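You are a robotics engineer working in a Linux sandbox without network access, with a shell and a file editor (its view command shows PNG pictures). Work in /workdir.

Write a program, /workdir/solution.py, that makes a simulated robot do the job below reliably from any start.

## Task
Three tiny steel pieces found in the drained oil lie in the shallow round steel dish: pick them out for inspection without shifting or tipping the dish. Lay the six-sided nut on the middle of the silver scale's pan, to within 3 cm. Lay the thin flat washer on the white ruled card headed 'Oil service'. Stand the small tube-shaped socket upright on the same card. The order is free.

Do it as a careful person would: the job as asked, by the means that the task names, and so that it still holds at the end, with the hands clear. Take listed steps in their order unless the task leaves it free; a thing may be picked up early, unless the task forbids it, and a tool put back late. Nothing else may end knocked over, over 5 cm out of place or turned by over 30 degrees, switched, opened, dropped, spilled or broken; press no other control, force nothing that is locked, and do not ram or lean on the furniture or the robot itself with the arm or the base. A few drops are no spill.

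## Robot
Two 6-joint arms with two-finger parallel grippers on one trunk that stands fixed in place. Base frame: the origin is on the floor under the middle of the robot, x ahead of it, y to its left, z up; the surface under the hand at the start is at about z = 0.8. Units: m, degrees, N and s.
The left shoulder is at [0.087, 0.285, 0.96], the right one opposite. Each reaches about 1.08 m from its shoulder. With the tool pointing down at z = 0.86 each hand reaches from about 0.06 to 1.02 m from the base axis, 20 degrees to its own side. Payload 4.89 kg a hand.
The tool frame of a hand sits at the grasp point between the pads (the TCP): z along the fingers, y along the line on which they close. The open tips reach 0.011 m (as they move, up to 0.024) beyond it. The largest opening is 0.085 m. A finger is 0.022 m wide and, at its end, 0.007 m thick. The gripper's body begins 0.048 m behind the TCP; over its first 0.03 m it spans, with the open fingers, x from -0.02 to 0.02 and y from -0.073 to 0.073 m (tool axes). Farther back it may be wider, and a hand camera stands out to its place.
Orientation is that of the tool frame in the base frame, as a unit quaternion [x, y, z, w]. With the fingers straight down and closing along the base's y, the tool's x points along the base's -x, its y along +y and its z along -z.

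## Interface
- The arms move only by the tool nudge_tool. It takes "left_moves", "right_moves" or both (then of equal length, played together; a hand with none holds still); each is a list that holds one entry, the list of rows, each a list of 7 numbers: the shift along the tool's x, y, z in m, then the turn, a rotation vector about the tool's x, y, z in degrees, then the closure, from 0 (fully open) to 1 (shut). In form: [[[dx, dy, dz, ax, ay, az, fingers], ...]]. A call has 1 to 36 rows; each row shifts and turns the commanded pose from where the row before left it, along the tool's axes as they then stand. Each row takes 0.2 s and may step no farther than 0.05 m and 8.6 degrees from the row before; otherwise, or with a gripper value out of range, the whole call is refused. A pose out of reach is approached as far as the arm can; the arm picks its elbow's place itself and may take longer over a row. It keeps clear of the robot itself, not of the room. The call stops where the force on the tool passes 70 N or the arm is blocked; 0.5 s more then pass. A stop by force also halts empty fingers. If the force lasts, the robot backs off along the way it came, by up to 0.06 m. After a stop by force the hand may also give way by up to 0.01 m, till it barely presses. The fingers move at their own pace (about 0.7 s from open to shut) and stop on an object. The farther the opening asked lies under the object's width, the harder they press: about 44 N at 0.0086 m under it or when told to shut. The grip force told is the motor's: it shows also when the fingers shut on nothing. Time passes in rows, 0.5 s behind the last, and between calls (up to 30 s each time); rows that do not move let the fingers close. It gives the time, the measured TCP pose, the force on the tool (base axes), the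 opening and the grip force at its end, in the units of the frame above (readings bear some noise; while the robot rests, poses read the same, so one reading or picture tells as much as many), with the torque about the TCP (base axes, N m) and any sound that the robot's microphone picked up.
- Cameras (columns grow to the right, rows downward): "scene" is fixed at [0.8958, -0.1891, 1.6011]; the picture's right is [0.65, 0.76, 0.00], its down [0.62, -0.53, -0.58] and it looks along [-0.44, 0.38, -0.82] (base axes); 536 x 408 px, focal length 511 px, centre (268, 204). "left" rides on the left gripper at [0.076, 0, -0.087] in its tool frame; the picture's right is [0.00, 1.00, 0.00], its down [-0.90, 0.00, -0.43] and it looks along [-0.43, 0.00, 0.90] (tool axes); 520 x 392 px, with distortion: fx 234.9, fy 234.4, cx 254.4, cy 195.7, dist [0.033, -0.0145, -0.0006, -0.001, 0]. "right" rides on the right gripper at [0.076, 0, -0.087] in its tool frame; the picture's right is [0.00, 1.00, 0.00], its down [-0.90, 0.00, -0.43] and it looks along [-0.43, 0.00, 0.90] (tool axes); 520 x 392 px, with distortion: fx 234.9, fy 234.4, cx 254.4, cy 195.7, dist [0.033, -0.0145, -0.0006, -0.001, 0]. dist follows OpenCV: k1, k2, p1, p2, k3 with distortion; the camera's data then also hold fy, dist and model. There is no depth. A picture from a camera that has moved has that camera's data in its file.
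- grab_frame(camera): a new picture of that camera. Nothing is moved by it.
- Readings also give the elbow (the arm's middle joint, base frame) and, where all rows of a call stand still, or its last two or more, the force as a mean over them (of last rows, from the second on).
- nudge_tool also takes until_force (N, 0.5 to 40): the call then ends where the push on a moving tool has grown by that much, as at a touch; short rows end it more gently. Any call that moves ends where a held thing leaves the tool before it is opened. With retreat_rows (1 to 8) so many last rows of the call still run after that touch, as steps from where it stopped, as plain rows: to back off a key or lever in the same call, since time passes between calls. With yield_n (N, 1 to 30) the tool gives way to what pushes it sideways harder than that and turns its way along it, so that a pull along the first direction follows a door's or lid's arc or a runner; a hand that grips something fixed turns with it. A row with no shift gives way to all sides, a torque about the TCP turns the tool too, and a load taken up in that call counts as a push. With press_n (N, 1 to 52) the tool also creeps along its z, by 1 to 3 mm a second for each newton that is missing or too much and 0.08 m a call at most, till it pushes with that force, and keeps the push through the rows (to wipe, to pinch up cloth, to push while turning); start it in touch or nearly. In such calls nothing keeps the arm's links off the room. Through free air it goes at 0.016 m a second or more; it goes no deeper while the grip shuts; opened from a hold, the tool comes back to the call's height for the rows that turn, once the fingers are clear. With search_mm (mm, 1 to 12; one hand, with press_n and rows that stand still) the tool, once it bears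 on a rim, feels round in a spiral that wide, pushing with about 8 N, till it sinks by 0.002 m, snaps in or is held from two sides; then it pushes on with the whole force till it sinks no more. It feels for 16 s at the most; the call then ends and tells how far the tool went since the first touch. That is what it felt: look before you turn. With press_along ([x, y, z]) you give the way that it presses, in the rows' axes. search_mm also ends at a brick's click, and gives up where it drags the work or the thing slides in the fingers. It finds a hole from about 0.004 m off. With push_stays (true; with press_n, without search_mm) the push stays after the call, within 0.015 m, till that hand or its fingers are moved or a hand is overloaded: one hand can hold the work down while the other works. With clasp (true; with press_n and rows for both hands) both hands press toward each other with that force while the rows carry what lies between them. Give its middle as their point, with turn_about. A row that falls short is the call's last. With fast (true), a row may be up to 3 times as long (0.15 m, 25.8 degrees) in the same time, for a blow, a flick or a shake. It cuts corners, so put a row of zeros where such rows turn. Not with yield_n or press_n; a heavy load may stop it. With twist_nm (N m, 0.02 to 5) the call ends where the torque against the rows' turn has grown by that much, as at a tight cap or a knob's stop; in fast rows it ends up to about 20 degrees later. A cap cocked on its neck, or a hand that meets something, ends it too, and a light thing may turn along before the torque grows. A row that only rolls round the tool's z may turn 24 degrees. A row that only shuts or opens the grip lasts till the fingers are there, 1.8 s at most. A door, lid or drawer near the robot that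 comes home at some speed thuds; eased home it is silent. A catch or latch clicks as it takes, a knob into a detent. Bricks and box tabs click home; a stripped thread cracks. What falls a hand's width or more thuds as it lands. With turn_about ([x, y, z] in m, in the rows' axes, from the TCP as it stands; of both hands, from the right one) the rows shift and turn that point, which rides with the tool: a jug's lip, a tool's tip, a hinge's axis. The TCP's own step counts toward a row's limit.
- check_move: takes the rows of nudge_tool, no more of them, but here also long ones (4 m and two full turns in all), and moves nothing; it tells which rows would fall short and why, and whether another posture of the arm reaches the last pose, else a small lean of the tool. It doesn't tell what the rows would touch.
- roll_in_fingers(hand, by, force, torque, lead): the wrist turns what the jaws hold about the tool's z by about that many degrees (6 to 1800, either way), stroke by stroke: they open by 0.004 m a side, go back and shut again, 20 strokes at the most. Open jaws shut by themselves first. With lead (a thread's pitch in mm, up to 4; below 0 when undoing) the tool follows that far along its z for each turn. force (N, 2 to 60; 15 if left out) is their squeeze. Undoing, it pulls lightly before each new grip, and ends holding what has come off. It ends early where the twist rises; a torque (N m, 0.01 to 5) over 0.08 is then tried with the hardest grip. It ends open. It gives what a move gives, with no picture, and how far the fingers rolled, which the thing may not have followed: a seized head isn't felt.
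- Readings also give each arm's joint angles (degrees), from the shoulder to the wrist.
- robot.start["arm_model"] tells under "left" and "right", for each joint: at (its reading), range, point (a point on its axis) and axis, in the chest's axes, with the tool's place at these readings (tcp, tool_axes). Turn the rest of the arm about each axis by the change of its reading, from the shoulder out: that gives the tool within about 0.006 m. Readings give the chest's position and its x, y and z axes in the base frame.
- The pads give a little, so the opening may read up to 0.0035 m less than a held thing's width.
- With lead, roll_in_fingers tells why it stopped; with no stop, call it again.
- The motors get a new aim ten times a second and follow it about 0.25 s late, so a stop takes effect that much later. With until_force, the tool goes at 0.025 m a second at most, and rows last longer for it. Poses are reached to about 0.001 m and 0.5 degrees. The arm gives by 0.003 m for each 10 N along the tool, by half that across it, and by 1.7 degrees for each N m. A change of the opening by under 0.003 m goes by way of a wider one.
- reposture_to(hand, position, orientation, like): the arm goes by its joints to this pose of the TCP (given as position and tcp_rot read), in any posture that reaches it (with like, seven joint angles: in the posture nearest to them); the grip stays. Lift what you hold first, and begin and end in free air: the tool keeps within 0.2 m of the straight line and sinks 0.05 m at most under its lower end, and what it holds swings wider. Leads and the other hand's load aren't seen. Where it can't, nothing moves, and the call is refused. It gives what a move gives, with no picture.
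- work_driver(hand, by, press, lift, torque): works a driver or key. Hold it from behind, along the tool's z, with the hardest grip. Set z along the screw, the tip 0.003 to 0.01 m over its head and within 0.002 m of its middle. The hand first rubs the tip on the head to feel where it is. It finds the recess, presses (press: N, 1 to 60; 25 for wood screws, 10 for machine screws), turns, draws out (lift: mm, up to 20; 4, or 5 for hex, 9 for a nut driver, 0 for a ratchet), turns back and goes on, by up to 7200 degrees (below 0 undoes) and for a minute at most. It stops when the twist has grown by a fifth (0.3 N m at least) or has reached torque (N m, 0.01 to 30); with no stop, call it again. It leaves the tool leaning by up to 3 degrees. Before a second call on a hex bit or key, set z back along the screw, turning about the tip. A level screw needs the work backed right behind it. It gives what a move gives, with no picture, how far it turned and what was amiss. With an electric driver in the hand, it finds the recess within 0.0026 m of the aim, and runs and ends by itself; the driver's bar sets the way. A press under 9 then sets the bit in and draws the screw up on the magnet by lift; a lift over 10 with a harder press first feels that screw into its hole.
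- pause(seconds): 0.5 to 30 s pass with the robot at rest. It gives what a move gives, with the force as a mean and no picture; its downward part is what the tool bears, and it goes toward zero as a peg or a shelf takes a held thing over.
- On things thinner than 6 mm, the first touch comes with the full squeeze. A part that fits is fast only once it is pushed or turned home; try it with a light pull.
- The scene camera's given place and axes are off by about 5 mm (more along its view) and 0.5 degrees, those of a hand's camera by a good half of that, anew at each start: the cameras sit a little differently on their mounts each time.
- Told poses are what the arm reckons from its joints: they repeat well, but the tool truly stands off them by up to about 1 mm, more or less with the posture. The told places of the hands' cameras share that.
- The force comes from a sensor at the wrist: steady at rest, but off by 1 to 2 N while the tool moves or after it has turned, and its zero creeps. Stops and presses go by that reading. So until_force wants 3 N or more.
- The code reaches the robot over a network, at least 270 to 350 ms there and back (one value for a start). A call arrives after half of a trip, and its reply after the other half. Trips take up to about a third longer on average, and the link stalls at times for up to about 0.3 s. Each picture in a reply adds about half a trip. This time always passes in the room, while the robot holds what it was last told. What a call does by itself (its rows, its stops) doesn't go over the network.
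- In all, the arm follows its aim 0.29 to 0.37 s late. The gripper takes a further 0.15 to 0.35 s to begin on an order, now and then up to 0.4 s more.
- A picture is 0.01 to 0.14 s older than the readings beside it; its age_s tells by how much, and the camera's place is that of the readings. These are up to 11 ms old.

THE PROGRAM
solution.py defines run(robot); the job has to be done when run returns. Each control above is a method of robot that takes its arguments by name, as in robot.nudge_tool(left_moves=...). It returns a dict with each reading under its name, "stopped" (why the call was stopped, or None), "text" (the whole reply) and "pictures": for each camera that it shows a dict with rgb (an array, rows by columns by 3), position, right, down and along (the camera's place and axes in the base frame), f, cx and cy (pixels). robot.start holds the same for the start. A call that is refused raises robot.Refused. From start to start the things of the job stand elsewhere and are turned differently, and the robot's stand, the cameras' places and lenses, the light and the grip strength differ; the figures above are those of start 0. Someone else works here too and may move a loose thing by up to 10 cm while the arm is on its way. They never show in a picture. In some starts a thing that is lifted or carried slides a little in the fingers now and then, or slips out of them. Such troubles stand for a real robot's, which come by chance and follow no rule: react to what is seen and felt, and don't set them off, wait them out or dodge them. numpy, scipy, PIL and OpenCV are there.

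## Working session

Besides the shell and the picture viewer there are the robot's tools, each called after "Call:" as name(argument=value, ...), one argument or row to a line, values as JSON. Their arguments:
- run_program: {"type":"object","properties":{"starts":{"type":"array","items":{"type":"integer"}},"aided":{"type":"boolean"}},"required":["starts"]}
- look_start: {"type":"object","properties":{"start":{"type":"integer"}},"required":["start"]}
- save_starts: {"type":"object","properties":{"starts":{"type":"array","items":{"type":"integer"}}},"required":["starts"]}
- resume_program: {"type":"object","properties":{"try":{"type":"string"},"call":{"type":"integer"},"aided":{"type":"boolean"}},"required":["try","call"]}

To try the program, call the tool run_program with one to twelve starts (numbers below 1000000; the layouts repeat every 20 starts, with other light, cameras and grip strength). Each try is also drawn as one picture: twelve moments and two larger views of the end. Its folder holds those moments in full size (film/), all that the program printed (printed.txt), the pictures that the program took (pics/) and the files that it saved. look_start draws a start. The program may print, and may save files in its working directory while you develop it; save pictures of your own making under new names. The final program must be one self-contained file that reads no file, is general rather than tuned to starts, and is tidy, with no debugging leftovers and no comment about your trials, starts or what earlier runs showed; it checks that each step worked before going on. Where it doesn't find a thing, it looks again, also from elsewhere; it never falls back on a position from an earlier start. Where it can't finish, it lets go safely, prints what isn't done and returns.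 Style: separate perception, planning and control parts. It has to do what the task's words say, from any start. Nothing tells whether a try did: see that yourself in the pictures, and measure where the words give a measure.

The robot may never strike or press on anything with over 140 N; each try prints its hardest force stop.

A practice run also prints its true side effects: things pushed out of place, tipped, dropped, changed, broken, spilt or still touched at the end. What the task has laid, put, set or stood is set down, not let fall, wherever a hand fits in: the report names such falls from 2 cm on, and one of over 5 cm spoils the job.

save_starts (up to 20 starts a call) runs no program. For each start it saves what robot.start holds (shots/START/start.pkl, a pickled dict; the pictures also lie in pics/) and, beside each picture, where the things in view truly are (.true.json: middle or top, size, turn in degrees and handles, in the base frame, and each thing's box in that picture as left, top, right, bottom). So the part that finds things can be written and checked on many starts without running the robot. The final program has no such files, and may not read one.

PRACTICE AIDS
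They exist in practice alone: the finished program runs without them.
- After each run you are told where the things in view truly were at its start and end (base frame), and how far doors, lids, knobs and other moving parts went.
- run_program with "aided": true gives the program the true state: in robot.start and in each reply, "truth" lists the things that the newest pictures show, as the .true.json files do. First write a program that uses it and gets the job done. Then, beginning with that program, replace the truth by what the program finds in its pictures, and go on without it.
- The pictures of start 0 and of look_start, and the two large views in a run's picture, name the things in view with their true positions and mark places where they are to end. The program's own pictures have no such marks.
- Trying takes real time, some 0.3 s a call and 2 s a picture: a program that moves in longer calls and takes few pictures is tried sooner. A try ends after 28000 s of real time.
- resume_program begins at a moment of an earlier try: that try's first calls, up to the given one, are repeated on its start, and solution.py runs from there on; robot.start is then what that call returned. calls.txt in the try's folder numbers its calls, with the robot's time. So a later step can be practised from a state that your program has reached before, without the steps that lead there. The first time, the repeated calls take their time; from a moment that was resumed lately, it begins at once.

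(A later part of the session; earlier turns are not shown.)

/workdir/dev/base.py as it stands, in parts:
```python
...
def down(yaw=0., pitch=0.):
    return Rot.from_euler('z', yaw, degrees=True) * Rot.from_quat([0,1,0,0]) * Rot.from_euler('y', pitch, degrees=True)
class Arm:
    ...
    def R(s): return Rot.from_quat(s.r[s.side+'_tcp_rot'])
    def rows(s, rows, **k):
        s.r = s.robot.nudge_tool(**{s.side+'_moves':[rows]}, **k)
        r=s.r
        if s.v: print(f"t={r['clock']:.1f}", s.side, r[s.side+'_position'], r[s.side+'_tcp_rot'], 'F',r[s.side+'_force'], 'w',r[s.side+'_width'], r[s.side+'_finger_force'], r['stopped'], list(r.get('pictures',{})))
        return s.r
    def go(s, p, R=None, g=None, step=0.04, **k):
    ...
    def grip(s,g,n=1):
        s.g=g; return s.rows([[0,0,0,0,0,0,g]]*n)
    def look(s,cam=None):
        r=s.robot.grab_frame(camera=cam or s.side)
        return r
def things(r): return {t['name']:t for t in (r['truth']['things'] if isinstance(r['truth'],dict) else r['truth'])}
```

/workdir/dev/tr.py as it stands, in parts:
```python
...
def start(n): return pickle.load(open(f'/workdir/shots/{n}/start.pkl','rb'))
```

Call:
run_program(
  starts=[21,22,23,24,25,26,27,28,29,30],
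  aided=true,
)

```text
start 21: the program ran to its end; ended at 123 s after 76 calls; force stops 0; side effects: none; picture: runs/004_start21/film.png
truly, at the start (base frame, m): nut middle [0.57, 0.025, 0.818], turned -90.0 degrees; kitchen scale pan top [0.828, 0.2, 0.818], turned -90.0 degrees; washer middle [0.59, 0.075, 0.815], turned -90.0 degrees; index card middle [0.488, 0.366, 0.801], turned 164.0 degrees; wrench socket middle [0.54, 0.065, 0.828], turned -90.0 degrees; steel parts dish middle [0.57, 0.05, 0.821], turned -90.0 degrees; short tape strip middle [0.737, -0.26, 0.868], turned -93.0 degrees; taped engine oil bottle middle [0.795, -0.233, 0.835], turned -93.0 degrees; long tape strip middle [0.788, -0.252, 0.868], turned -93.0 degrees; kinked tape strip middle [0.812, -0.262, 0.867], turned -93.0 degrees; oil type note middle [0.711, -0.334, 0.8], its own corners [[0.689, -0.286, 0.8], [0.688, -0.382, 0.802], [0.733, -0.383, 0.8], [0.734, -0.287, 0.8]], 100% lying open; long funnel middle [0.784, -0.358, 0.824], turned 118.0 degrees; kitchen scale tare button middle [0.724, 0.145, 0.819], slid to -0.0 (shut 0.0, open 0.002); oil bottle cap middle [0.907, -0.224, 0.835], turned -93.0 degrees; measuring jug middle [0.81, 0.42, 0.872], turned 110.0 degrees
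truly, at the end (base frame, m): nut middle [0.827, 0.198, 0.822], turned 0.0 degrees; kitchen scale pan top [0.828, 0.2, 0.818], turned -90.0 degrees; washer middle [0.464, 0.373, 0.803], turned -141.0 degrees; index card middle [0.488, 0.366, 0.801], turned 164.0 degrees; wrench socket middle [0.514, 0.359, 0.816], turned -62.0 degrees; steel parts dish middle [0.57, 0.05, 0.821], turned -90.0 degrees; measuring jug middle [0.81, 0.42, 0.872], turned 110.0 degrees; kitchen scale tare button middle [0.724, 0.145, 0.819], slid to -0.0 (shut 0.0, open 0.002); kitchen scale middle [0.81, 0.2, 0.809], turned -90.0 degrees; short tape strip middle [0.737, -0.26, 0.868], turned -93.0 degrees; oil type note middle [0.711, -0.334, 0.8], its own corners [[0.689, -0.286, 0.8], [0.688, -0.382, 0.802], [0.733, -0.383, 0.8], [0.734, -0.287, 0.8]], 100% lying open; long tape strip middle [0.788, -0.252, 0.868], turned -93.0 degrees
truly, parts that move: kitchen scale tare button slides from 0 (shut) to 2 (open) mm: -0 at the start, -0 to -0 on the way, -0 at the end
nut [-0.001 -0.002  0.004] 0
washer [ 0.001 -0.     0.003] 0
wrench socket [0.001 0.    0.015] 0

start 22: the program ran to its end; ended at 190 s after 123 calls; force stops 0; side effects: none; picture: runs/004_start22/film.png
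truly, at the start (base frame, m): nut middle [0.467, 0.025, 0.818], turned -90.0 degrees; kitchen scale pan top [0.725, 0.2, 0.818], turned -90.0 degrees; washer middle [0.487, 0.075, 0.815], turned -90.0 degrees; index card middle [0.45, 0.256, 0.801], turned -15.0 degrees; wrench socket middle [0.437, 0.065, 0.828], turned -90.0 degrees; steel parts dish middle [0.467, 0.05, 0.821], turned -90.0 degrees; short tape strip middle [0.737, -0.26, 0.868], turned -93.0 degrees; long tape strip middle [0.788, -0.252, 0.868], turned -93.0 degrees; taped engine oil bottle middle [0.795, -0.233, 0.835], turned -93.0 degrees; kinked tape strip middle [0.812, -0.262, 0.867], turned -93.0 degrees; measuring jug middle [0.707, 0.42, 0.872], turned 110.0 degrees; oil type note middle [0.711, -0.334, 0.8], its own corners [[0.689, -0.286, 0.8], [0.688, -0.382, 0.802], [0.733, -0.383, 0.8], [0.734, -0.287, 0.8]], 100% lying open; kitchen scale tare button middle [0.621, 0.145, 0.819], slid to -0.0 (shut 0.0, open 0.002); long funnel middle [0.784, -0.358, 0.824], turned 118.0 degrees; kitchen scale middle [0.707, 0.2, 0.809], turned -90.0 degrees; oil bottle cap middle [0.907, -0.224, 0.835], turned -93.0 degrees
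truly, at the end (base frame, m): index card middle [0.45, 0.256, 0.801], turned -15.0 degrees; wrench socket middle [0.426, 0.263, 0.816], turned -56.0 degrees; steel parts dish middle [0.467, 0.05, 0.821], turned -90.0 degrees; measuring jug middle [0.707, 0.42, 0.872], turned 110.0 degrees; kitchen scale middle [0.707, 0.2, 0.809], turned -90.0 degrees; short tape strip middle [0.737, -0.26, 0.868], turned -93.0 degrees; oil type note middle [0.711, -0.334, 0.8], its own corners [[0.689, -0.286, 0.8], [0.688, -0.382, 0.802], [0.733, -0.383, 0.8], [0.734, -0.287, 0.8]], 100% lying open; long tape strip middle [0.788, -0.252, 0.868], turned -93.0 degrees
truly, parts that move: kitchen scale tare button slides from 0 (shut) to 2 (open) mm: -0 at the start, -0 to -0 on the way, -0 at the end
MOVED nut [0.467 0.025 0.818] [0.491 0.043 0.818] -90.0 -91.0 0 t 23.1 tcp [0.4868 0.014  0.8754]
LOST nut 47.3 [0.6303 0.1346 0.8745] {'name': 'nut', 'centre': [0.609, 0.075, 0.804], 'size': [0.019, 0.016, 0.008], 'yaw': -62.0, 'tilt': 0, 'foot_top_z': [0.8, 0.808]}
nut [0.    0.    0.004] 0
LOST washer 100.9 [0.4859 0.0735 0.8486] {'name': 'washer', 'centre': [0.481, 0.077, 0.815], 'size': [0.024, 0.024, 0.003], 'yaw': -86.0, 'tilt': 0, 'foot_top_z': [0.814, 0.817]}
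LOST washer 123.9 [0.4809 0.0768 0.8729] {'name': 'washer', 'centre': [0.485, 0.075, 0.815], 'size': [0.024, 0.024, 0.003], 'yaw': -87.0, 'tilt': 0, 'foot_top_z': [0.814, 0.817]}
LOST washer 146.5 [0.485  0.0751 0.8536] {'name': 'washer', 'centre': [0.48, 0.077, 0.815], 'size': [0.024, 0.024, 0.003], 'yaw': -84.0, 'tilt': 0, 'foot_top_z': [0.814, 0.817]}
wrench socket [0.001 0.    0.015] 0

start 23: the program ran to its end; ended at 123 s after 76 calls; force stops 0; side effects: none; picture: runs/004_start23/film.png
truly, at the start (base frame, m): nut middle [0.58, -0.036, 0.818], turned -90.0 degrees; kitchen scale pan top [0.838, 0.139, 0.818], turned -90.0 degrees; washer middle [0.6, 0.014, 0.815], turned -90.0 degrees; index card middle [0.491, 0.324, 0.801], turned -149.0 degrees; wrench socket middle [0.55, 0.004, 0.828], turned -90.0 degrees; steel parts dish middle [0.58, -0.011, 0.821], turned -90.0 degrees; measuring jug middle [0.82, 0.359, 0.872], turned 110.0 degrees; short tape strip middle [0.787, -0.21, 0.868], turned -93.0 degrees; long tape strip middle [0.838, -0.202, 0.868], turned -93.0 degrees; oil type note middle [0.761, -0.284, 0.8], its own corners [[0.739, -0.236, 0.8], [0.738, -0.332, 0.802], [0.783, -0.333, 0.8], [0.784, -0.237, 0.8]], 100% lying open; taped engine oil bottle middle [0.845, -0.183, 0.835], turned -93.0 degrees; kinked tape strip middle [0.862, -0.212, 0.867], turned -93.0 degrees; kitchen scale middle [0.82, 0.139, 0.809], turned -90.0 degrees; kitchen scale tare button middle [0.734, 0.084, 0.819], slid to -0.0 (shut 0.0, open 0.002)
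truly, at the end (base frame, m): nut middle [0.838, 0.139, 0.822], turned 0.0 degrees; kitchen scale pan top [0.838, 0.139, 0.818], turned -90.0 degrees; washer middle [0.469, 0.31, 0.803], turned -141.0 degrees; index card middle [0.491, 0.324, 0.801], turned -149.0 degrees; wrench socket middle [0.514, 0.337, 0.816], turned -56.0 degrees; steel parts dish middle [0.58, -0.011, 0.821], turned -90.0 degrees; measuring jug middle [0.82, 0.359, 0.872], turned 110.0 degrees; kitchen scale tare button middle [0.734, 0.084, 0.819], slid to -0.0 (shut 0.0, open 0.002); kitchen scale middle [0.82, 0.139, 0.809], turned -90.0 degrees
truly, parts that move: kitchen scale tare button slides from 0 (shut) to 2 (open) mm: -0 at the start, -0 to -0 on the way, -0 at the end
nut [0.    0.    0.004] 0
washer [ 0.    -0.001  0.003] 0
wrench socket [ 0.001 -0.     0.015] 0

start 24: the program ran to its end; ended at 148 s after 92 calls; force stops 0; side effects: none; picture: runs/004_start24/film.png
truly, at the start (base frame, m): nut middle [0.558, 0.025, 0.818], turned -90.0 degrees; kitchen scale pan top [0.816, 0.2, 0.818], turned -90.0 degrees; washer middle [0.578, 0.075, 0.815], turned -90.0 degrees; index card middle [0.513, 0.354, 0.801], turned 122.0 degrees; wrench socket middle [0.528, 0.065, 0.828], turned -90.0 degrees; steel parts dish middle [0.558, 0.05, 0.821], turned -90.0 degrees; short tape strip middle [0.687, -0.26, 0.868], turned -93.0 degrees; long tape strip middle [0.738, -0.252, 0.868], turned -93.0 degrees; taped engine oil bottle middle [0.745, -0.233, 0.835], turned -93.0 degrees; kitchen scale tare button middle [0.712, 0.145, 0.819], slid to -0.0 (shut 0.0, open 0.002); oil type note middle [0.661, -0.334, 0.8], its own corners [[0.639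, -0.286, 0.8], [0.638, -0.382, 0.802], [0.683, -0.383, 0.8], [0.684, -0.287, 0.8]], 100% lying open; measuring jug middle [0.798, 0.42, 0.872], turned 110.0 degrees; oil bottle cap middle [0.857, -0.224, 0.835], turned -93.0 degrees; long funnel middle [0.734, -0.358, 0.824], turned 118.0 degrees
truly, at the end (base frame, m): nut middle [0.818, 0.202, 0.822], turned 0.0 degrees; kitchen scale pan top [0.816, 0.2, 0.818], turned -90.0 degrees; washer middle [0.499, 0.377, 0.803], turned -143.0 degrees; index card middle [0.513, 0.354, 0.801], turned 122.0 degrees; wrench socket middle [0.525, 0.333, 0.816], turned -53.0 degrees; steel parts dish middle [0.558, 0.05, 0.821], turned -90.0 degrees; measuring jug middle [0.798, 0.42, 0.872], turned 110.0 degrees; kitchen scale tare button middle [0.712, 0.145, 0.819], slid to -0.0 (shut 0.0, open 0.002); kitchen scale middle [0.798, 0.2, 0.809], turned -90.0 degrees; short tape strip middle [0.687, -0.26, 0.868], turned -93.0 degrees; oil type note middle [0.661, -0.334, 0.8], its own corners [[0.639, -0.286, 0.8], [0.638, -0.382, 0.802], [0.683, -0.383, 0.8], [0.684, -0.287, 0.8]], 100% lying open; long tape strip middle [0.738, -0.252, 0.868], turned -93.0 degrees; kinked tape strip middle [0.762, -0.262, 0.867], turned -93.0 degrees; taped engine oil bottle middle [0.745, -0.233, 0.835], turned -93.0 degrees; long funnel middle [0.734, -0.358, 0.824], turned 118.0 degrees
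truly, parts that move: kitchen scale tare button slides from 0 (shut) to 2 (open) mm: -0 at the start, -0 to -0 on the way, -0 at the end
nut [0.002 0.002 0.004] 0
LOST washer 75.7 [0.5761 0.0748 0.8452] {'name': 'washer', 'centre': [0.576, 0.076, 0.815], 'size': [0.024, 0.024, 0.003], 'yaw': -89.0, 'tilt': 0, 'foot_top_z': [0.814, 0.817]}
washer [-0.     0.001  0.003] 0
wrench socket [-0.002  0.001  0.015] 0

start 25: the program ran to its end; ended at 146 s after 92 calls; force stops 0; side effects: none; picture: runs/004_start25/film.png
truly, at the start (base frame, m): nut middle [0.431, 0.025, 0.818], turned -90.0 degrees; kitchen scale pan top [0.689, 0.2, 0.818], turned -90.0 degrees; washer middle [0.451, 0.075, 0.815], turned -90.0 degrees; index card middle [0.447, 0.216, 0.801], turned -13.0 degrees; wrench socket middle [0.401, 0.065, 0.828], turned -90.0 degrees; steel parts dish middle [0.431, 0.05, 0.821], turned -90.0 degrees; short tape strip middle [0.737, -0.26, 0.868], turned -93.0 degrees; measuring jug middle [0.671, 0.42, 0.872], turned 110.0 degrees; long tape strip middle [0.788, -0.252, 0.868], turned -93.0 degrees; taped engine oil bottle middle [0.795, -0.233, 0.835], turned -93.0 degrees; kinked tape strip middle [0.812, -0.262, 0.867], turned -93.0 degrees; oil type note middle [0.711, -0.334, 0.8], its own corners [[0.689, -0.286, 0.8], [0.688, -0.382, 0.802], [0.733, -0.383, 0.8], [0.734, -0.287, 0.8]], 100% lying open; kitchen scale tare button middle [0.585, 0.145, 0.819], slid to -0.0 (shut 0.0, open 0.002); kitchen scale middle [0.671, 0.2, 0.809], turned -90.0 degrees; long funnel middle [0.784, -0.358, 0.824], turned 118.0 degrees; oil bottle cap middle [0.907, -0.224, 0.835], turned -93.0 degrees
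truly, at the end (base frame, m): nut middle [0.689, 0.2, 0.822], turned -1.0 degrees; kitchen scale pan top [0.689, 0.2, 0.818], turned -90.0 degrees; washer middle [0.473, 0.21, 0.803], turned -144.0 degrees; index card middle [0.447, 0.216, 0.801], turned -13.0 degrees; wrench socket middle [0.422, 0.222, 0.816], turned -55.0 degrees; steel parts dish middle [0.431, 0.05, 0.821], turned -90.0 degrees; kitchen scale tare button middle [0.585, 0.145, 0.819], slid to -0.0 (shut 0.0, open 0.002); kitchen scale middle [0.671, 0.2, 0.809], turned -90.0 degrees; measuring jug middle [0.671, 0.42, 0.872], turned 110.0 degrees; short tape strip middle [0.737, -0.26, 0.868], turned -93.0 degrees; oil type note middle [0.711, -0.334, 0.8], its own corners [[0.689, -0.286, 0.8], [0.688, -0.382, 0.802], [0.733, -0.383, 0.8], [0.734, -0.287, 0.8]], 100% lying open; long tape strip middle [0.788, -0.252, 0.868], turned -93.0 degrees
truly, parts that move: kitchen scale tare button slides from 0 (shut) to 2 (open) mm: -0 at the start, -0 to -0 on the way, -0 at the end
nut [0.    0.    0.004] 0
LOST washer 75.3 [0.4516 0.0753 0.8461] {'name': 'washer', 'centre': [0.449, 0.076, 0.815], 'size': [0.024, 0.024, 0.003], 'yaw': -89.0, 'tilt': 0, 'foot_top_z': [0.814, 0.817]}
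washer [ 0.001 -0.     0.003] 0
wrench socket [0.    0.    0.015] 0

start 26: the program ran to its end; ended at 209 s after 131 calls; force stops 0; side effects: socket tipped; picture: runs/004_start26/film.png
truly, at the start (base frame, m): nut middle [0.53, -0.081, 0.818], turned -90.0 degrees; kitchen scale pan top [0.788, 0.094, 0.818], turned -90.0 degrees; washer middle [0.55, -0.031, 0.815], turned -90.0 degrees; index card middle [0.537, 0.286, 0.801], turned 11.0 degrees; wrench socket middle [0.5, -0.041, 0.828], turned -90.0 degrees; steel parts dish middle [0.53, -0.056, 0.821], turned -90.0 degrees; short tape strip middle [0.737, -0.26, 0.868], turned -93.0 degrees; long tape strip middle [0.788, -0.252, 0.868], turned -93.0 degrees; taped engine oil bottle middle [0.795, -0.233, 0.835], turned -93.0 degrees; kinked tape strip middle [0.812, -0.262, 0.867], turned -93.0 degrees; oil type note middle [0.711, -0.334, 0.8], its own corners [[0.689, -0.286, 0.8], [0.688, -0.382, 0.802], [0.733, -0.383, 0.8], [0.734, -0.287, 0.8]], 100% lying open; long funnel middle [0.784, -0.358, 0.824], turned 118.0 degrees; measuring jug middle [0.77, 0.314, 0.872], turned 110.0 degrees; kitchen scale tare button middle [0.684, 0.039, 0.819], slid to -0.0 (shut 0.0, open 0.002); oil bottle cap middle [0.907, -0.224, 0.835], turned -93.0 degrees; kitchen scale middle [0.77, 0.094, 0.809], turned -90.0 degrees
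truly, at the end (base frame, m): nut middle [0.788, 0.093, 0.822], turned 0.0 degrees; kitchen scale pan top [0.788, 0.094, 0.818], turned -90.0 degrees; washer middle [0.563, 0.291, 0.803], turned -168.0 degrees; index card middle [0.537, 0.286, 0.801], turned 11.0 degrees; wrench socket middle [0.511, 0.281, 0.81], turned -90.0 degrees; steel parts dish middle [0.53, -0.056, 0.821], turned -90.0 degrees; measuring jug middle [0.77, 0.314, 0.872], turned 110.0 degrees; kitchen scale tare button middle [0.684, 0.039, 0.819], slid to -0.0 (shut 0.0, open 0.002); kitchen scale middle [0.77, 0.094, 0.809], turned -90.0 degrees; short tape strip middle [0.737, -0.26, 0.868], turned -93.0 degrees; oil type note middle [0.711, -0.334, 0.8], its own corners [[0.689, -0.286, 0.8], [0.688, -0.382, 0.802], [0.733, -0.383, 0.8], [0.734, -0.287, 0.8]], 100% lying open; long tape strip middle [0.788, -0.252, 0.868], turned -93.0 degrees
truly, parts that move: kitchen scale tare button slides from 0 (shut) to 2 (open) mm: -0 at the start, -0 to -0 on the way, -0 at the end
nut [ 0.    -0.001  0.004] 0
MOVED washer [ 0.55  -0.031  0.815] [ 0.515 -0.075  0.815] -90.0 -88.0 0 t 68.9 tcp [ 0.5499 -0.0311  0.8492]
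LOST washer 85.3 [ 0.5232 -0.0095  0.8727] {'name': 'washer', 'centre': [0.528, -0.032, 0.815], 'size': [0.024, 0.024, 0.003], 'yaw': -90.0, 'tilt': 0, 'foot_top_z': [0.814, 0.817]}
MOVED wrench socket [ 0.5   -0.041  0.828] [ 0.512 -0.041  0.83 ] -90.0 -88.0 42 t 102.2 tcp [ 0.5291 -0.0323  0.8527]
MOVED wrench socket [ 0.512 -0.04   0.83 ] [ 0.514 -0.043  0.823] -88.0 -88.0 88 t 104.8 tcp [ 0.5279 -0.032   0.845 ]
MOVED wrench socket [ 0.514 -0.043  0.823] [ 0.521 -0.043  0.824] -88.0 -88.0 90 t 108.1 tcp [ 0.528  -0.0321  0.8454]
MOVED wrench socket [ 0.521 -0.043  0.824] [ 0.518 -0.053  0.821] -88.0 -87.0 90 t 109.8 tcp [ 0.528  -0.0321  0.8718]
LOST washer 109.8 [ 0.528  -0.0321  0.8718] {'name': 'washer', 'centre': [0.535, -0.032, 0.815], 'size': [0.024, 0.024, 0.003], 'yaw': -90.0, 'tilt': 0, 'foot_top_z': [0.814, 0.817]}
washer [0.    0.    0.003] 0
LOST wrench socket 166.7 [ 0.5181 -0.0528  0.8728] {'name': 'wrench socket', 'centre': [0.516, -0.056, 0.821], 'size': [0.018, 0.018, 0.028], 'yaw': -106.0, 'tilt': 90, 'foot_top_z': [0.809, 0.834]}
wrench socket [-0.    -0.     0.009] 90

start 27: the program ran to its end; ended at 150 s after 94 calls; force stops 0; side effects: parts dish was pushed out of place; parts dish was to be left alone; picture: runs/004_start27/film.png
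truly, at the start (base frame, m): nut middle [0.495, 0.075, 0.818], turned -90.0 degrees; kitchen scale pan top [0.753, 0.25, 0.818], turned -90.0 degrees; washer middle [0.515, 0.125, 0.815], turned -90.0 degrees; index card middle [0.459, 0.343, 0.801], turned 169.0 degrees; wrench socket middle [0.465, 0.115, 0.828], turned -90.0 degrees; steel parts dish middle [0.495, 0.1, 0.821], turned -90.0 degrees; short tape strip middle [0.737, -0.21, 0.868], turned -93.0 degrees; measuring jug middle [0.735, 0.47, 0.872], turned 110.0 degrees; kitchen scale tare button middle [0.649, 0.195, 0.819], slid to -0.0 (shut 0.0, open 0.002); taped engine oil bottle middle [0.795, -0.183, 0.835], turned -93.0 degrees; long tape strip middle [0.788, -0.202, 0.868], turned -93.0 degrees; kinked tape strip middle [0.812, -0.212, 0.867], turned -93.0 degrees; oil type note middle [0.711, -0.284, 0.8], its own corners [[0.689, -0.236, 0.8], [0.688, -0.332, 0.802], [0.733, -0.333, 0.8], [0.734, -0.237, 0.8]], 100% lying open; kitchen scale middle [0.735, 0.25, 0.809], turned -90.0 degrees; long funnel middle [0.784, -0.308, 0.824], turned 118.0 degrees; oil bottle cap middle [0.907, -0.174, 0.835], turned -93.0 degrees
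truly, at the end (base frame, m): nut middle [0.753, 0.25, 0.822], turned 0.0 degrees; kitchen scale pan top [0.753, 0.25, 0.818], turned -90.0 degrees; washer middle [0.434, 0.347, 0.803], turned -142.0 degrees; index card middle [0.459, 0.343, 0.801], turned 169.0 degrees; wrench socket middle [0.486, 0.338, 0.816], turned -53.0 degrees; steel parts dish middle [0.472, 0.231, 0.821], turned -80.0 degrees; measuring jug middle [0.735, 0.47, 0.872], turned 110.0 degrees; kitchen scale tare button middle [0.649, 0.195, 0.819], slid to -0.0 (shut 0.0, open 0.002); kitchen scale middle [0.735, 0.25, 0.809], turned -90.0 degrees; oil type note middle [0.711, -0.284, 0.8], its own corners [[0.689, -0.236, 0.8], [0.688, -0.332, 0.802], [0.733, -0.333, 0.8], [0.734, -0.237, 0.8]], 100% lying open; short tape strip middle [0.737, -0.21, 0.868], turned -93.0 degrees
truly, parts that move: kitchen scale tare button slides from 0 (shut) to 2 (open) mm: -0 at the start, -0 to -0 on the way, -0 at the end
nut [0.    0.    0.004] 0
MOVED wrench socket [0.465 0.115 0.828] [0.44  0.241 0.828] -90.0 -80.0 0 t 79.7 tcp [0.4328 0.3481 0.873 ]
MOVED steel parts dish [0.495 0.1   0.821] [0.472 0.231 0.821] -90.0 -80.0 0 t 79.7 tcp [0.4328 0.3481 0.873 ]
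LOST washer 79.7 [0.4328 0.3481 0.873 ] {'name': 'washer', 'centre': [0.486, 0.26, 0.815], 'size': [0.024, 0.024, 0.003], 'yaw': -78.0, 'tilt': 0, 'foot_top_z': [0.814, 0.817]}
washer [ 0.001 -0.001  0.003] 0
wrench socket [ 0.001 -0.     0.015] 0

start 28: the program ran to its end; ended at 128 s after 76 calls; force stops 0; side effects: parts dish was pushed out of place; service card was pushed out of place; parts dish was to be left alone; picture: runs/004_start28/film.png
truly, at the start (base frame, m): nut middle [0.53, -0.084, 0.818], turned -90.0 degrees; kitchen scale pan top [0.788, 0.091, 0.818], turned -90.0 degrees; washer middle [0.55, -0.034, 0.815], turned -90.0 degrees; index card middle [0.545, 0.134, 0.801], turned 105.0 degrees; wrench socket middle [0.5, -0.044, 0.828], turned -90.0 degrees; steel parts dish middle [0.53, -0.059, 0.821], turned -90.0 degrees; short tape strip middle [0.737, -0.26, 0.868], turned -93.0 degrees; long tape strip middle [0.788, -0.252, 0.868], turned -93.0 degrees; measuring jug middle [0.77, 0.311, 0.872], turned 110.0 degrees; taped engine oil bottle middle [0.795, -0.233, 0.835], turned -93.0 degrees; kinked tape strip middle [0.812, -0.262, 0.867], turned -93.0 degrees; kitchen scale tare button middle [0.684, 0.036, 0.819], slid to -0.0 (shut 0.0, open 0.002); oil type note middle [0.711, -0.334, 0.8], its own corners [[0.689, -0.286, 0.8], [0.688, -0.382, 0.802], [0.733, -0.383, 0.8], [0.734, -0.287, 0.8]], 100% lying open; kitchen scale middle [0.77, 0.091, 0.809], turned -90.0 degrees; long funnel middle [0.784, -0.358, 0.824], turned 118.0 degrees
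truly, at the end (base frame, m): nut middle [0.788, 0.091, 0.822], turned 0.0 degrees; kitchen scale pan top [0.788, 0.091, 0.818], turned -90.0 degrees; washer middle [0.545, 0.204, 0.804], turned -135.0 degrees; index card middle [0.554, 0.206, 0.801], turned 98.0 degrees; wrench socket middle [0.561, 0.148, 0.828], turned -59.0 degrees; steel parts dish middle [0.546, 0.096, 0.821], turned -108.0 degrees; measuring jug middle [0.77, 0.311, 0.872], turned 110.0 degrees; kitchen scale tare button middle [0.684, 0.036, 0.819], slid to -0.0 (shut 0.0, open 0.002); kitchen scale middle [0.77, 0.091, 0.809], turned -90.0 degrees; short tape strip middle [0.737, -0.26, 0.868], turned -93.0 degrees; oil type note middle [0.711, -0.334, 0.8], its own corners [[0.689, -0.286, 0.8], [0.688, -0.382, 0.802], [0.733, -0.383, 0.8], [0.734, -0.287, 0.8]], 100% lying open; long tape strip middle [0.788, -0.252, 0.868], turned -93.0 degrees
truly, parts that move: kitchen scale tare button slides from 0 (shut) to 2 (open) mm: -0 at the start, -0 to -0 on the way, -0 at the end
nut [0.    0.    0.004] 0
washer [ 0.001 -0.     0.003] 0
MOVED washer [0.539 0.159 0.804] [0.544 0.179 0.804] -133.0 -133.0 0 t 112.0 tcp [0.5512 0.1086 0.8733]
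MOVED index card [0.545 0.134 0.801] [0.552 0.162 0.801] 105.0 104.0 0 t 112.0 tcp [0.5512 0.1086 0.8733]
MOVED steel parts dish [ 0.53  -0.059  0.821] [0.533 0.048 0.821] -90.0 -114.0 0 t 112.0 tcp [0.5512 0.1086 0.8733]
MOVED washer [0.544 0.179 0.804] [0.547 0.18  0.803] -133.0 -139.0 0 t 114.4 tcp [0.5595 0.1341 0.8419]
MOVED index card [0.552 0.162 0.801] [0.557 0.182 0.801] 104.0 94.0 0 t 114.4 tcp [0.5595 0.1341 0.8419]
MOVED steel parts dish [0.533 0.048 0.821] [0.549 0.085 0.837] -114.0 -105.0 24 t 114.4 tcp [0.5595 0.1341 0.8419]
MOVED washer [0.547 0.18  0.803] [0.548 0.183 0.804] -139.0 -138.0 0 t 115.9 tcp [0.56   0.1356 0.8418]
MOVED index card [0.557 0.182 0.801] [0.557 0.185 0.801] 94.0 95.0 0 t 115.9 tcp [0.56   0.1356 0.8418]
MOVED steel parts dish [0.549 0.085 0.837] [0.551 0.086 0.835] -105.0 -102.0 22 t 115.9 tcp [0.56   0.1356 0.8418]
MOVED washer [0.548 0.183 0.803] [0.547 0.192 0.803] -138.0 -137.0 0 t 118.8 tcp [0.5601 0.1361 0.8428]
MOVED index card [0.557 0.185 0.801] [0.557 0.195 0.801] 95.0 95.0 0 t 118.8 tcp [0.5601 0.1361 0.8428]
MOVED steel parts dish [0.551 0.086 0.835] [0.552 0.094 0.833] -103.0 -102.0 19 t 118.8 tcp [0.5601 0.1361 0.8428]
MOVED washer [0.547 0.192 0.803] [0.545 0.204 0.804] -137.0 -135.0 0 t 120.5 tcp [0.5598 0.1365 0.8794]
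MOVED index card [0.557 0.195 0.801] [0.554 0.206 0.801] 95.0 98.0 0 t 120.5 tcp [0.5598 0.1365 0.8794]
MOVED steel parts dish [0.552 0.094 0.833] [0.546 0.096 0.821] -102.0 -108.0 0 t 120.5 tcp [0.5598 0.1365 0.8794]
wrench socket [0.002 0.011 0.027] 0

start 29: the program ran to its end; ended at 128 s after 76 calls; force stops 0; side effects: none; picture: runs/004_start29/film.png
truly, at the start (base frame, m): nut middle [0.644, 0.075, 0.818], turned -90.0 degrees; kitchen scale pan top [0.902, 0.25, 0.818], turned -90.0 degrees; washer middle [0.664, 0.125, 0.815], turned -90.0 degrees; index card middle [0.674, 0.429, 0.801], turned 70.0 degrees; wrench socket middle [0.614, 0.115, 0.828], turned -90.0 degrees; steel parts dish middle [0.644, 0.1, 0.821], turned -90.0 degrees; measuring jug middle [0.884, 0.47, 0.872], turned 110.0 degrees; kitchen scale tare button middle [0.798, 0.195, 0.819], slid to -0.0 (shut 0.0, open 0.002); short tape strip middle [0.787, -0.21, 0.868], turned -93.0 degrees
truly, at the end (base frame, m): nut middle [0.903, 0.25, 0.822], turned 0.0 degrees; kitchen scale pan top [0.902, 0.25, 0.818], turned -90.0 degrees; washer middle [0.683, 0.453, 0.803], turned -141.0 degrees; index card middle [0.674, 0.429, 0.801], turned 70.0 degrees; wrench socket middle [0.663, 0.405, 0.816], turned -58.0 degrees; steel parts dish middle [0.644, 0.1, 0.821], turned -90.0 degrees; measuring jug middle [0.884, 0.47, 0.872], turned 110.0 degrees; kitchen scale tare button middle [0.798, 0.195, 0.819], slid to -0.0 (shut 0.0, open 0.002); kitchen scale middle [0.884, 0.25, 0.809], turned -90.0 degrees
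truly, parts that move: kitchen scale tare button slides from 0 (shut) to 2 (open) mm: -0 at the start, -0 to -0 on the way, -0 at the end
nut [0.001 0.    0.004] 0
washer [ 0.    -0.     0.003] 0
wrench socket [-0.002  0.     0.015] 0

start 30: the program ran to its end; ended at 129 s after 76 calls; force stops 0; side effects: none; picture: runs/004_start30/film.png
truly, at the start (base frame, m): nut middle [0.54, 0.025, 0.818], turned -90.0 degrees; kitchen scale pan top [0.798, 0.2, 0.818], turned -90.0 degrees; washer middle [0.56, 0.075, 0.815], turned -90.0 degrees; index card middle [0.487, 0.213, 0.801], turned 112.0 degrees; wrench socket middle [0.51, 0.065, 0.828], turned -90.0 degrees; steel parts dish middle [0.54, 0.05, 0.821], turned -90.0 degrees; short tape strip middle [0.687, -0.26, 0.868], turned -93.0 degrees; long tape strip middle [0.738, -0.252, 0.868], turned -93.0 degrees; taped engine oil bottle middle [0.745, -0.233, 0.835], turned -93.0 degrees; measuring jug middle [0.78, 0.42, 0.872], turned 110.0 degrees; kinked tape strip middle [0.762, -0.262, 0.867], turned -93.0 degrees; oil type note middle [0.661, -0.334, 0.8], its own corners [[0.639, -0.286, 0.8], [0.638, -0.382, 0.802], [0.683, -0.383, 0.8], [0.684, -0.287, 0.8]], 100% lying open; kitchen scale tare button middle [0.694, 0.145, 0.819], slid to -0.0 (shut 0.0, open 0.002); long funnel middle [0.734, -0.358, 0.824], turned 118.0 degrees; kitchen scale middle [0.78, 0.2, 0.809], turned -90.0 degrees; oil bottle cap middle [0.857, -0.224, 0.835], turned -93.0 degrees
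truly, at the end (base frame, m): nut middle [0.799, 0.201, 0.822], turned 0.0 degrees; kitchen scale pan top [0.798, 0.2, 0.818], turned -90.0 degrees; washer middle [0.478, 0.237, 0.803], turned -141.0 degrees; index card middle [0.487, 0.213, 0.801], turned 112.0 degrees; wrench socket middle [0.497, 0.189, 0.816], turned -125.0 degrees; steel parts dish middle [0.54, 0.05, 0.821], turned -90.0 degrees; kitchen scale tare button middle [0.694, 0.145, 0.819], slid to -0.0 (shut 0.0, open 0.002); kitchen scale middle [0.78, 0.2, 0.809], turned -90.0 degrees; measuring jug middle [0.78, 0.42, 0.872], turned 110.0 degrees; short tape strip middle [0.687, -0.26, 0.868], turned -93.0 degrees; oil type note middle [0.661, -0.334, 0.8], its own corners [[0.639, -0.286, 0.8], [0.638, -0.382, 0.802], [0.683, -0.383, 0.8], [0.684, -0.287, 0.8]], 100% lying open; long tape strip middle [0.738, -0.252, 0.868], turned -93.0 degrees; kinked tape strip middle [0.762, -0.262, 0.867], turned -93.0 degrees; taped engine oil bottle middle [0.745, -0.233, 0.835], turned -93.0 degrees; long funnel middle [0.734, -0.358, 0.824], turned 118.0 degrees
truly, parts that move: kitchen scale tare button slides from 0 (shut) to 2 (open) mm: -0 at the start, -0 to -0 on the way, -0 at the end
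MOVED wrench socket [0.51  0.065 0.828] [0.505 0.035 0.828] -90.0 -95.0 0 t 37.2 tcp [0.5396 0.0248 0.849 ]
nut [0.001 0.001 0.004] 0
washer [ 0.001 -0.     0.003] 0
wrench socket [0.    0.    0.015] 0
```

```bash
cd /workdir; ls runs runs/*start21
```

```text
runs:
002_start0
003_start0
004_start21
004_start22
004_start23
004_start24
004_start25
004_start26
004_start27
004_start28
004_start29
004_start30

runs/004_start21:
calls.txt
film
film.png
log.txt
pics
printed.txt
solution.py
views.pkl
```

```bash
cd /workdir/runs; f(){ echo "== $1"; awk -v a=$2 -v b=$3 '$1>=a && $1<=b' 004_start$1/log.txt | sed 's/array//; s/stopped in //; s/(left hand)//; s/ \[\]$//; s/None None//' | cut -c1-200; }; f 27 70 81; f 28 103 113; f 22 38 48; f 22 96 101;  f 22 118 124; f 22 142 147; f 24 70 76; f 25 70 76; f 26 76 86
```

```text
== 27
72.1 [0.5147, 0.1256, 0.8369] [-0.2, 0.8, 0.6] 0.0344 0.1 row 12 : the force on the tool changed by as muc 
73.3 [0.5147, 0.1255, 0.837] [-0.7, 0.7, -0.2] 0.0344 0.0  
75.2 [0.5161, 0.1249, 0.8405] [0.9, -1.1, 5.9] 0.0188 3.0  washer (([-0.0021,  0.0011, -0.0235]), 7)
76.6 [0.515, 0.1254, 0.8452] [0.5, 0.7, 0.6] 0.022 0.1 row 3 : the held thing left the tool; the comman washer (([-0.001 ,  0.0016, -0.0302]), 0)
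79.7 [0.4328, 0.3481, 0.873] [-0.4, 1.1, -0.1] 0.0192 0.1  washer (([ 0.0532, -0.0881, -0.058 ]), 0)
== 28
103.8 [0.5003, -0.0446, 0.8372] [-0.3, 0.3, -0.2] 0.0324 0.0 row 11 : the force on the tool changed by as muc 
105.1 [0.5004, -0.0446, 0.8372] [-0.4, 0.1, -0.6] 0.0324 0.1  
106.9 [0.4993, -0.0448, 0.8382] [-0.9, -0.7, 1.8] 0.0148 15.9  wrench socket (([ 0.0007, -0.0002, -0.0102]), 0)
109.5 [0.501, -0.0436, 0.8729] [-1.2, 0.4, -1.4] 0.0148 18.4  wrench socket (([ 0.001 , -0.0004, -0.0189]), 1)
112.0 [0.5512, 0.1086, 0.8733] [-1.5, -0.7, -1.1] 0.0148 17.9  wrench socket (([ 0.0008, -0.0006, -0.0193]), 1)
== 22
39.0 [0.4911, 0.0429, 0.8397] [0.8, -0.5, 0.5] 0.0295 0.5 row 9 : the force on the tool changed by as much 
40.2 [0.4911, 0.0429, 0.8398] [0.7, -0.4, 0.1] 0.0295 0.4  
42.7 [0.4911, 0.0431, 0.8405] [-0.2, -0.3, 0.4] 0.0161 41.7  nut (([-0.0011, -0.0001, -0.0225]), 1)
44.6 [0.4911, 0.0431, 0.8731] [0.8, -0.4, 0.1] 0.0161 41.5  nut (([-0.0011,  0.0009, -0.0241]), 0)
47.3 [0.6303, 0.1346, 0.8745] [0.0, -1.8, 0.5] 0.0103 0.0 row 9 : the held thing left the tool; the comman nut (([-0.0213, -0.0596, -0.0705]), 0)
== 22
96.5 [0.4861, 0.0733, 0.837] [-0.1, 0.0, -0.2] 0.0341 0.0 row 11 : the force on the tool changed by as muc 
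97.7 [0.4861, 0.0732, 0.837] [0.1, 0.0, -0.9] 0.0341 0.1  
99.4 [0.4862, 0.0734, 0.8382] [0.1, 0.0, 2.6] 0.0235 26.9  washer (([-0.0002, -0.0004, -0.0232]), 1)
100.9 [0.4859, 0.0735, 0.8486] [0.3, -0.5, -0.8] 0.0187 0.1 row 4 : the held thing left the tool; the comman washer (([-0.0049,  0.0035, -0.0336]), 0)
== 22
118.6 [0.481, 0.0769, 0.8373] [-0.5, 0.1, 1.1] 0.0341 0.4 row 11 : the force on the tool changed by as muc 
119.9 [0.481, 0.0769, 0.8373] [-0.7, 0.2, 0.4] 0.0336 0.0  
122.0 [0.4806, 0.077, 0.8404] [0.1, 0.2, 1.1] 0.0192 0.1 row 1 : the held thing left the tool; the comman washer (([ 0.0044, -0.002 , -0.0254]), 0)
123.9 [0.4809, 0.0768, 0.8729] [0.2, 0.4, 0.0] 0.0192 0.0  washer (([ 0.0041, -0.0018, -0.0579]), 0)
== 22
143.0 [0.4852, 0.0747, 0.8372] [-0.1, 0.0, -0.2] 0.0336 0.1  
144.9 [0.4848, 0.0748, 0.8383] [0.5, 0.4, 0.8] 0.0235 23.4  washer (([ 0.0002, -0.0008, -0.0233]), 0)
146.5 [0.485, 0.0751, 0.8536] [0.6, -0.3, -1.4] 0.0168 0.1 row 4 : the held thing left the tool; the comman washer (([-0.005 ,  0.0019, -0.0386]), 0)
== 24
71.3 [0.5773, 0.0751, 0.8381] [0.7, -0.6, 0.1] 0.0339 0.1 row 11 : the force on the tool changed by as muc 
72.5 [0.5773, 0.0752, 0.8381] [1.0, -0.4, 0.4] 0.0339 0.1  
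74.3 [0.5781, 0.0745, 0.8413] [1.4, -0.7, 7.1] 0.0198 3.9  washer (([-0.0011,  0.0015, -0.0253]), 6)
75.7 [0.5761, 0.0748, 0.8452] [0.4, -0.3, 0.1] 0.0192 0.2 row 3 : the held thing left the tool; the comman washer (([-0.0001,  0.0012, -0.0302]), 0)
== 25
70.7 [0.4511, 0.0753, 0.8374] [-0.1, 0.2, 0.9] 0.0344 0.0 row 11 : the force on the tool changed by as muc 
71.9 [0.4511, 0.0753, 0.8374] [0.0, 0.2, 0.1] 0.0344 0.2  
73.9 [0.4522, 0.0748, 0.8406] [1.3, -1.0, 8.1] 0.0199 4.6  washer (([-0.0022,  0.0002, -0.0246]), 5)
75.3 [0.4516, 0.0753, 0.8461] [0.8, 0.0, -0.7] 0.0188 0.1 row 3 : the held thing left the tool; the comman washer (([-0.0026,  0.0007, -0.0311]), 0)
== 26
78.2 [0.5152, -0.0751, 0.837] [-0.4, 0.2, 1.0] 0.0335 0.1 row 12 : the force on the tool changed by as muc 
79.4 [0.5152, -0.0751, 0.837] [-0.2, 0.4, 0.4] 0.0335 0.0  
81.0 [0.5152, -0.0751, 0.8379] [-0.1, 0.6, 0.2] 0.0238 21.2  washer (([-0.0002, -0.0009, -0.0229]), 0)
83.6 [0.5152, -0.075, 0.8725] [-0.2, 0.6, -0.7] 0.0238 24.3  washer (([-0.0002,  0.    , -0.0225]), 0)
85.3 [0.5232, -0.0095, 0.8727] [-0.2, -1.2, -0.7] 0.0191 0.1 row 5 : the held thing left the tool; the comman washer (([ 0.0048, -0.0225, -0.0577]), 0)
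```

```bash
cd /workdir; cat dev/base.py > solution.py; cat >> solution.py <<'E'
def G(w): return float(np.clip(1-w/0.085,0,1))
def run(robot):
    f=open('log.txt','w'); rng=np.random.default_rng(int(robot.start['left_position'][0]*1e4))
    T=things(robot.start)
    L,Rr=Arm(robot,'left'),Arm(robot,'right')
    Rr.go([0.45,-0.42,1.1])
    name='washer'
    c0=np.array(T[name]['centre'])
    L.go([c0[0],c0[1],0.885],down(50),g=G(.034)); T.update(things(L.look()))
    W=lambda: things(L.r)[name]
    L.go([c0[0],c0[1],0.85])
    for i in range(28):
        mode=['direct','ramp','ramp_press','direct_press'][i%4]
        c=np.array(W()['centre']); R=down(50); off=rng.uniform(-0.002,0.002)
        if np.linalg.norm(c-c0)>0.02: break
        p=c+R.apply([0,off,0])
        L.go([p[0],p[1],0.843],R,g=G(.034))
        L.go([p[0],p[1],0.833],R,step=0.0015,until_force=3)
        zt=L.p[2]; e=R.inv().apply(np.array(W()['centre'])-L.p); tilt=(R.inv()*L.R).as_rotvec(degrees=True)
        ws=[0.019] if mode=='direct' else [0.019]*6 if mode=='direct_press' else list(np.linspace(0.030,0.019,12))+[0.019]*2
        L.g=G(0.019)
        r=L.rows([[0,0,0,0,0,0,G(w)] for w in ws],**({'press_n':8} if 'press' in mode else {}))
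        a=(r['left_width'],r['left_finger_force'],r['left_force'][2],round((L.p[2]-zt)*1e3,1),W()['tilt'])
        r=L.go([*L.p[:2],0.85],step=0.006)
        ok=r['left_width']>0.022
        print(mode,ok,'zt',zt,'e',np.round(e[:2]*1e3,1),'tilt',np.round(tilt[:2],2),a,round((W()['centre'][2]-L.p[2])*1e3,1),W()['tilt'],W()['yaw'],things(L.r)['steel parts dish']['centre'],file=f,flush=True)
        if ok:
            L.go([c0[0],c0[1],0.840]); L.grip(G(.034))
        else: L.go([*L.p[:2],0.85],g=G(.034))
        L.go([*L.p[:2],0.846])
E
```

```text
(no output)
```

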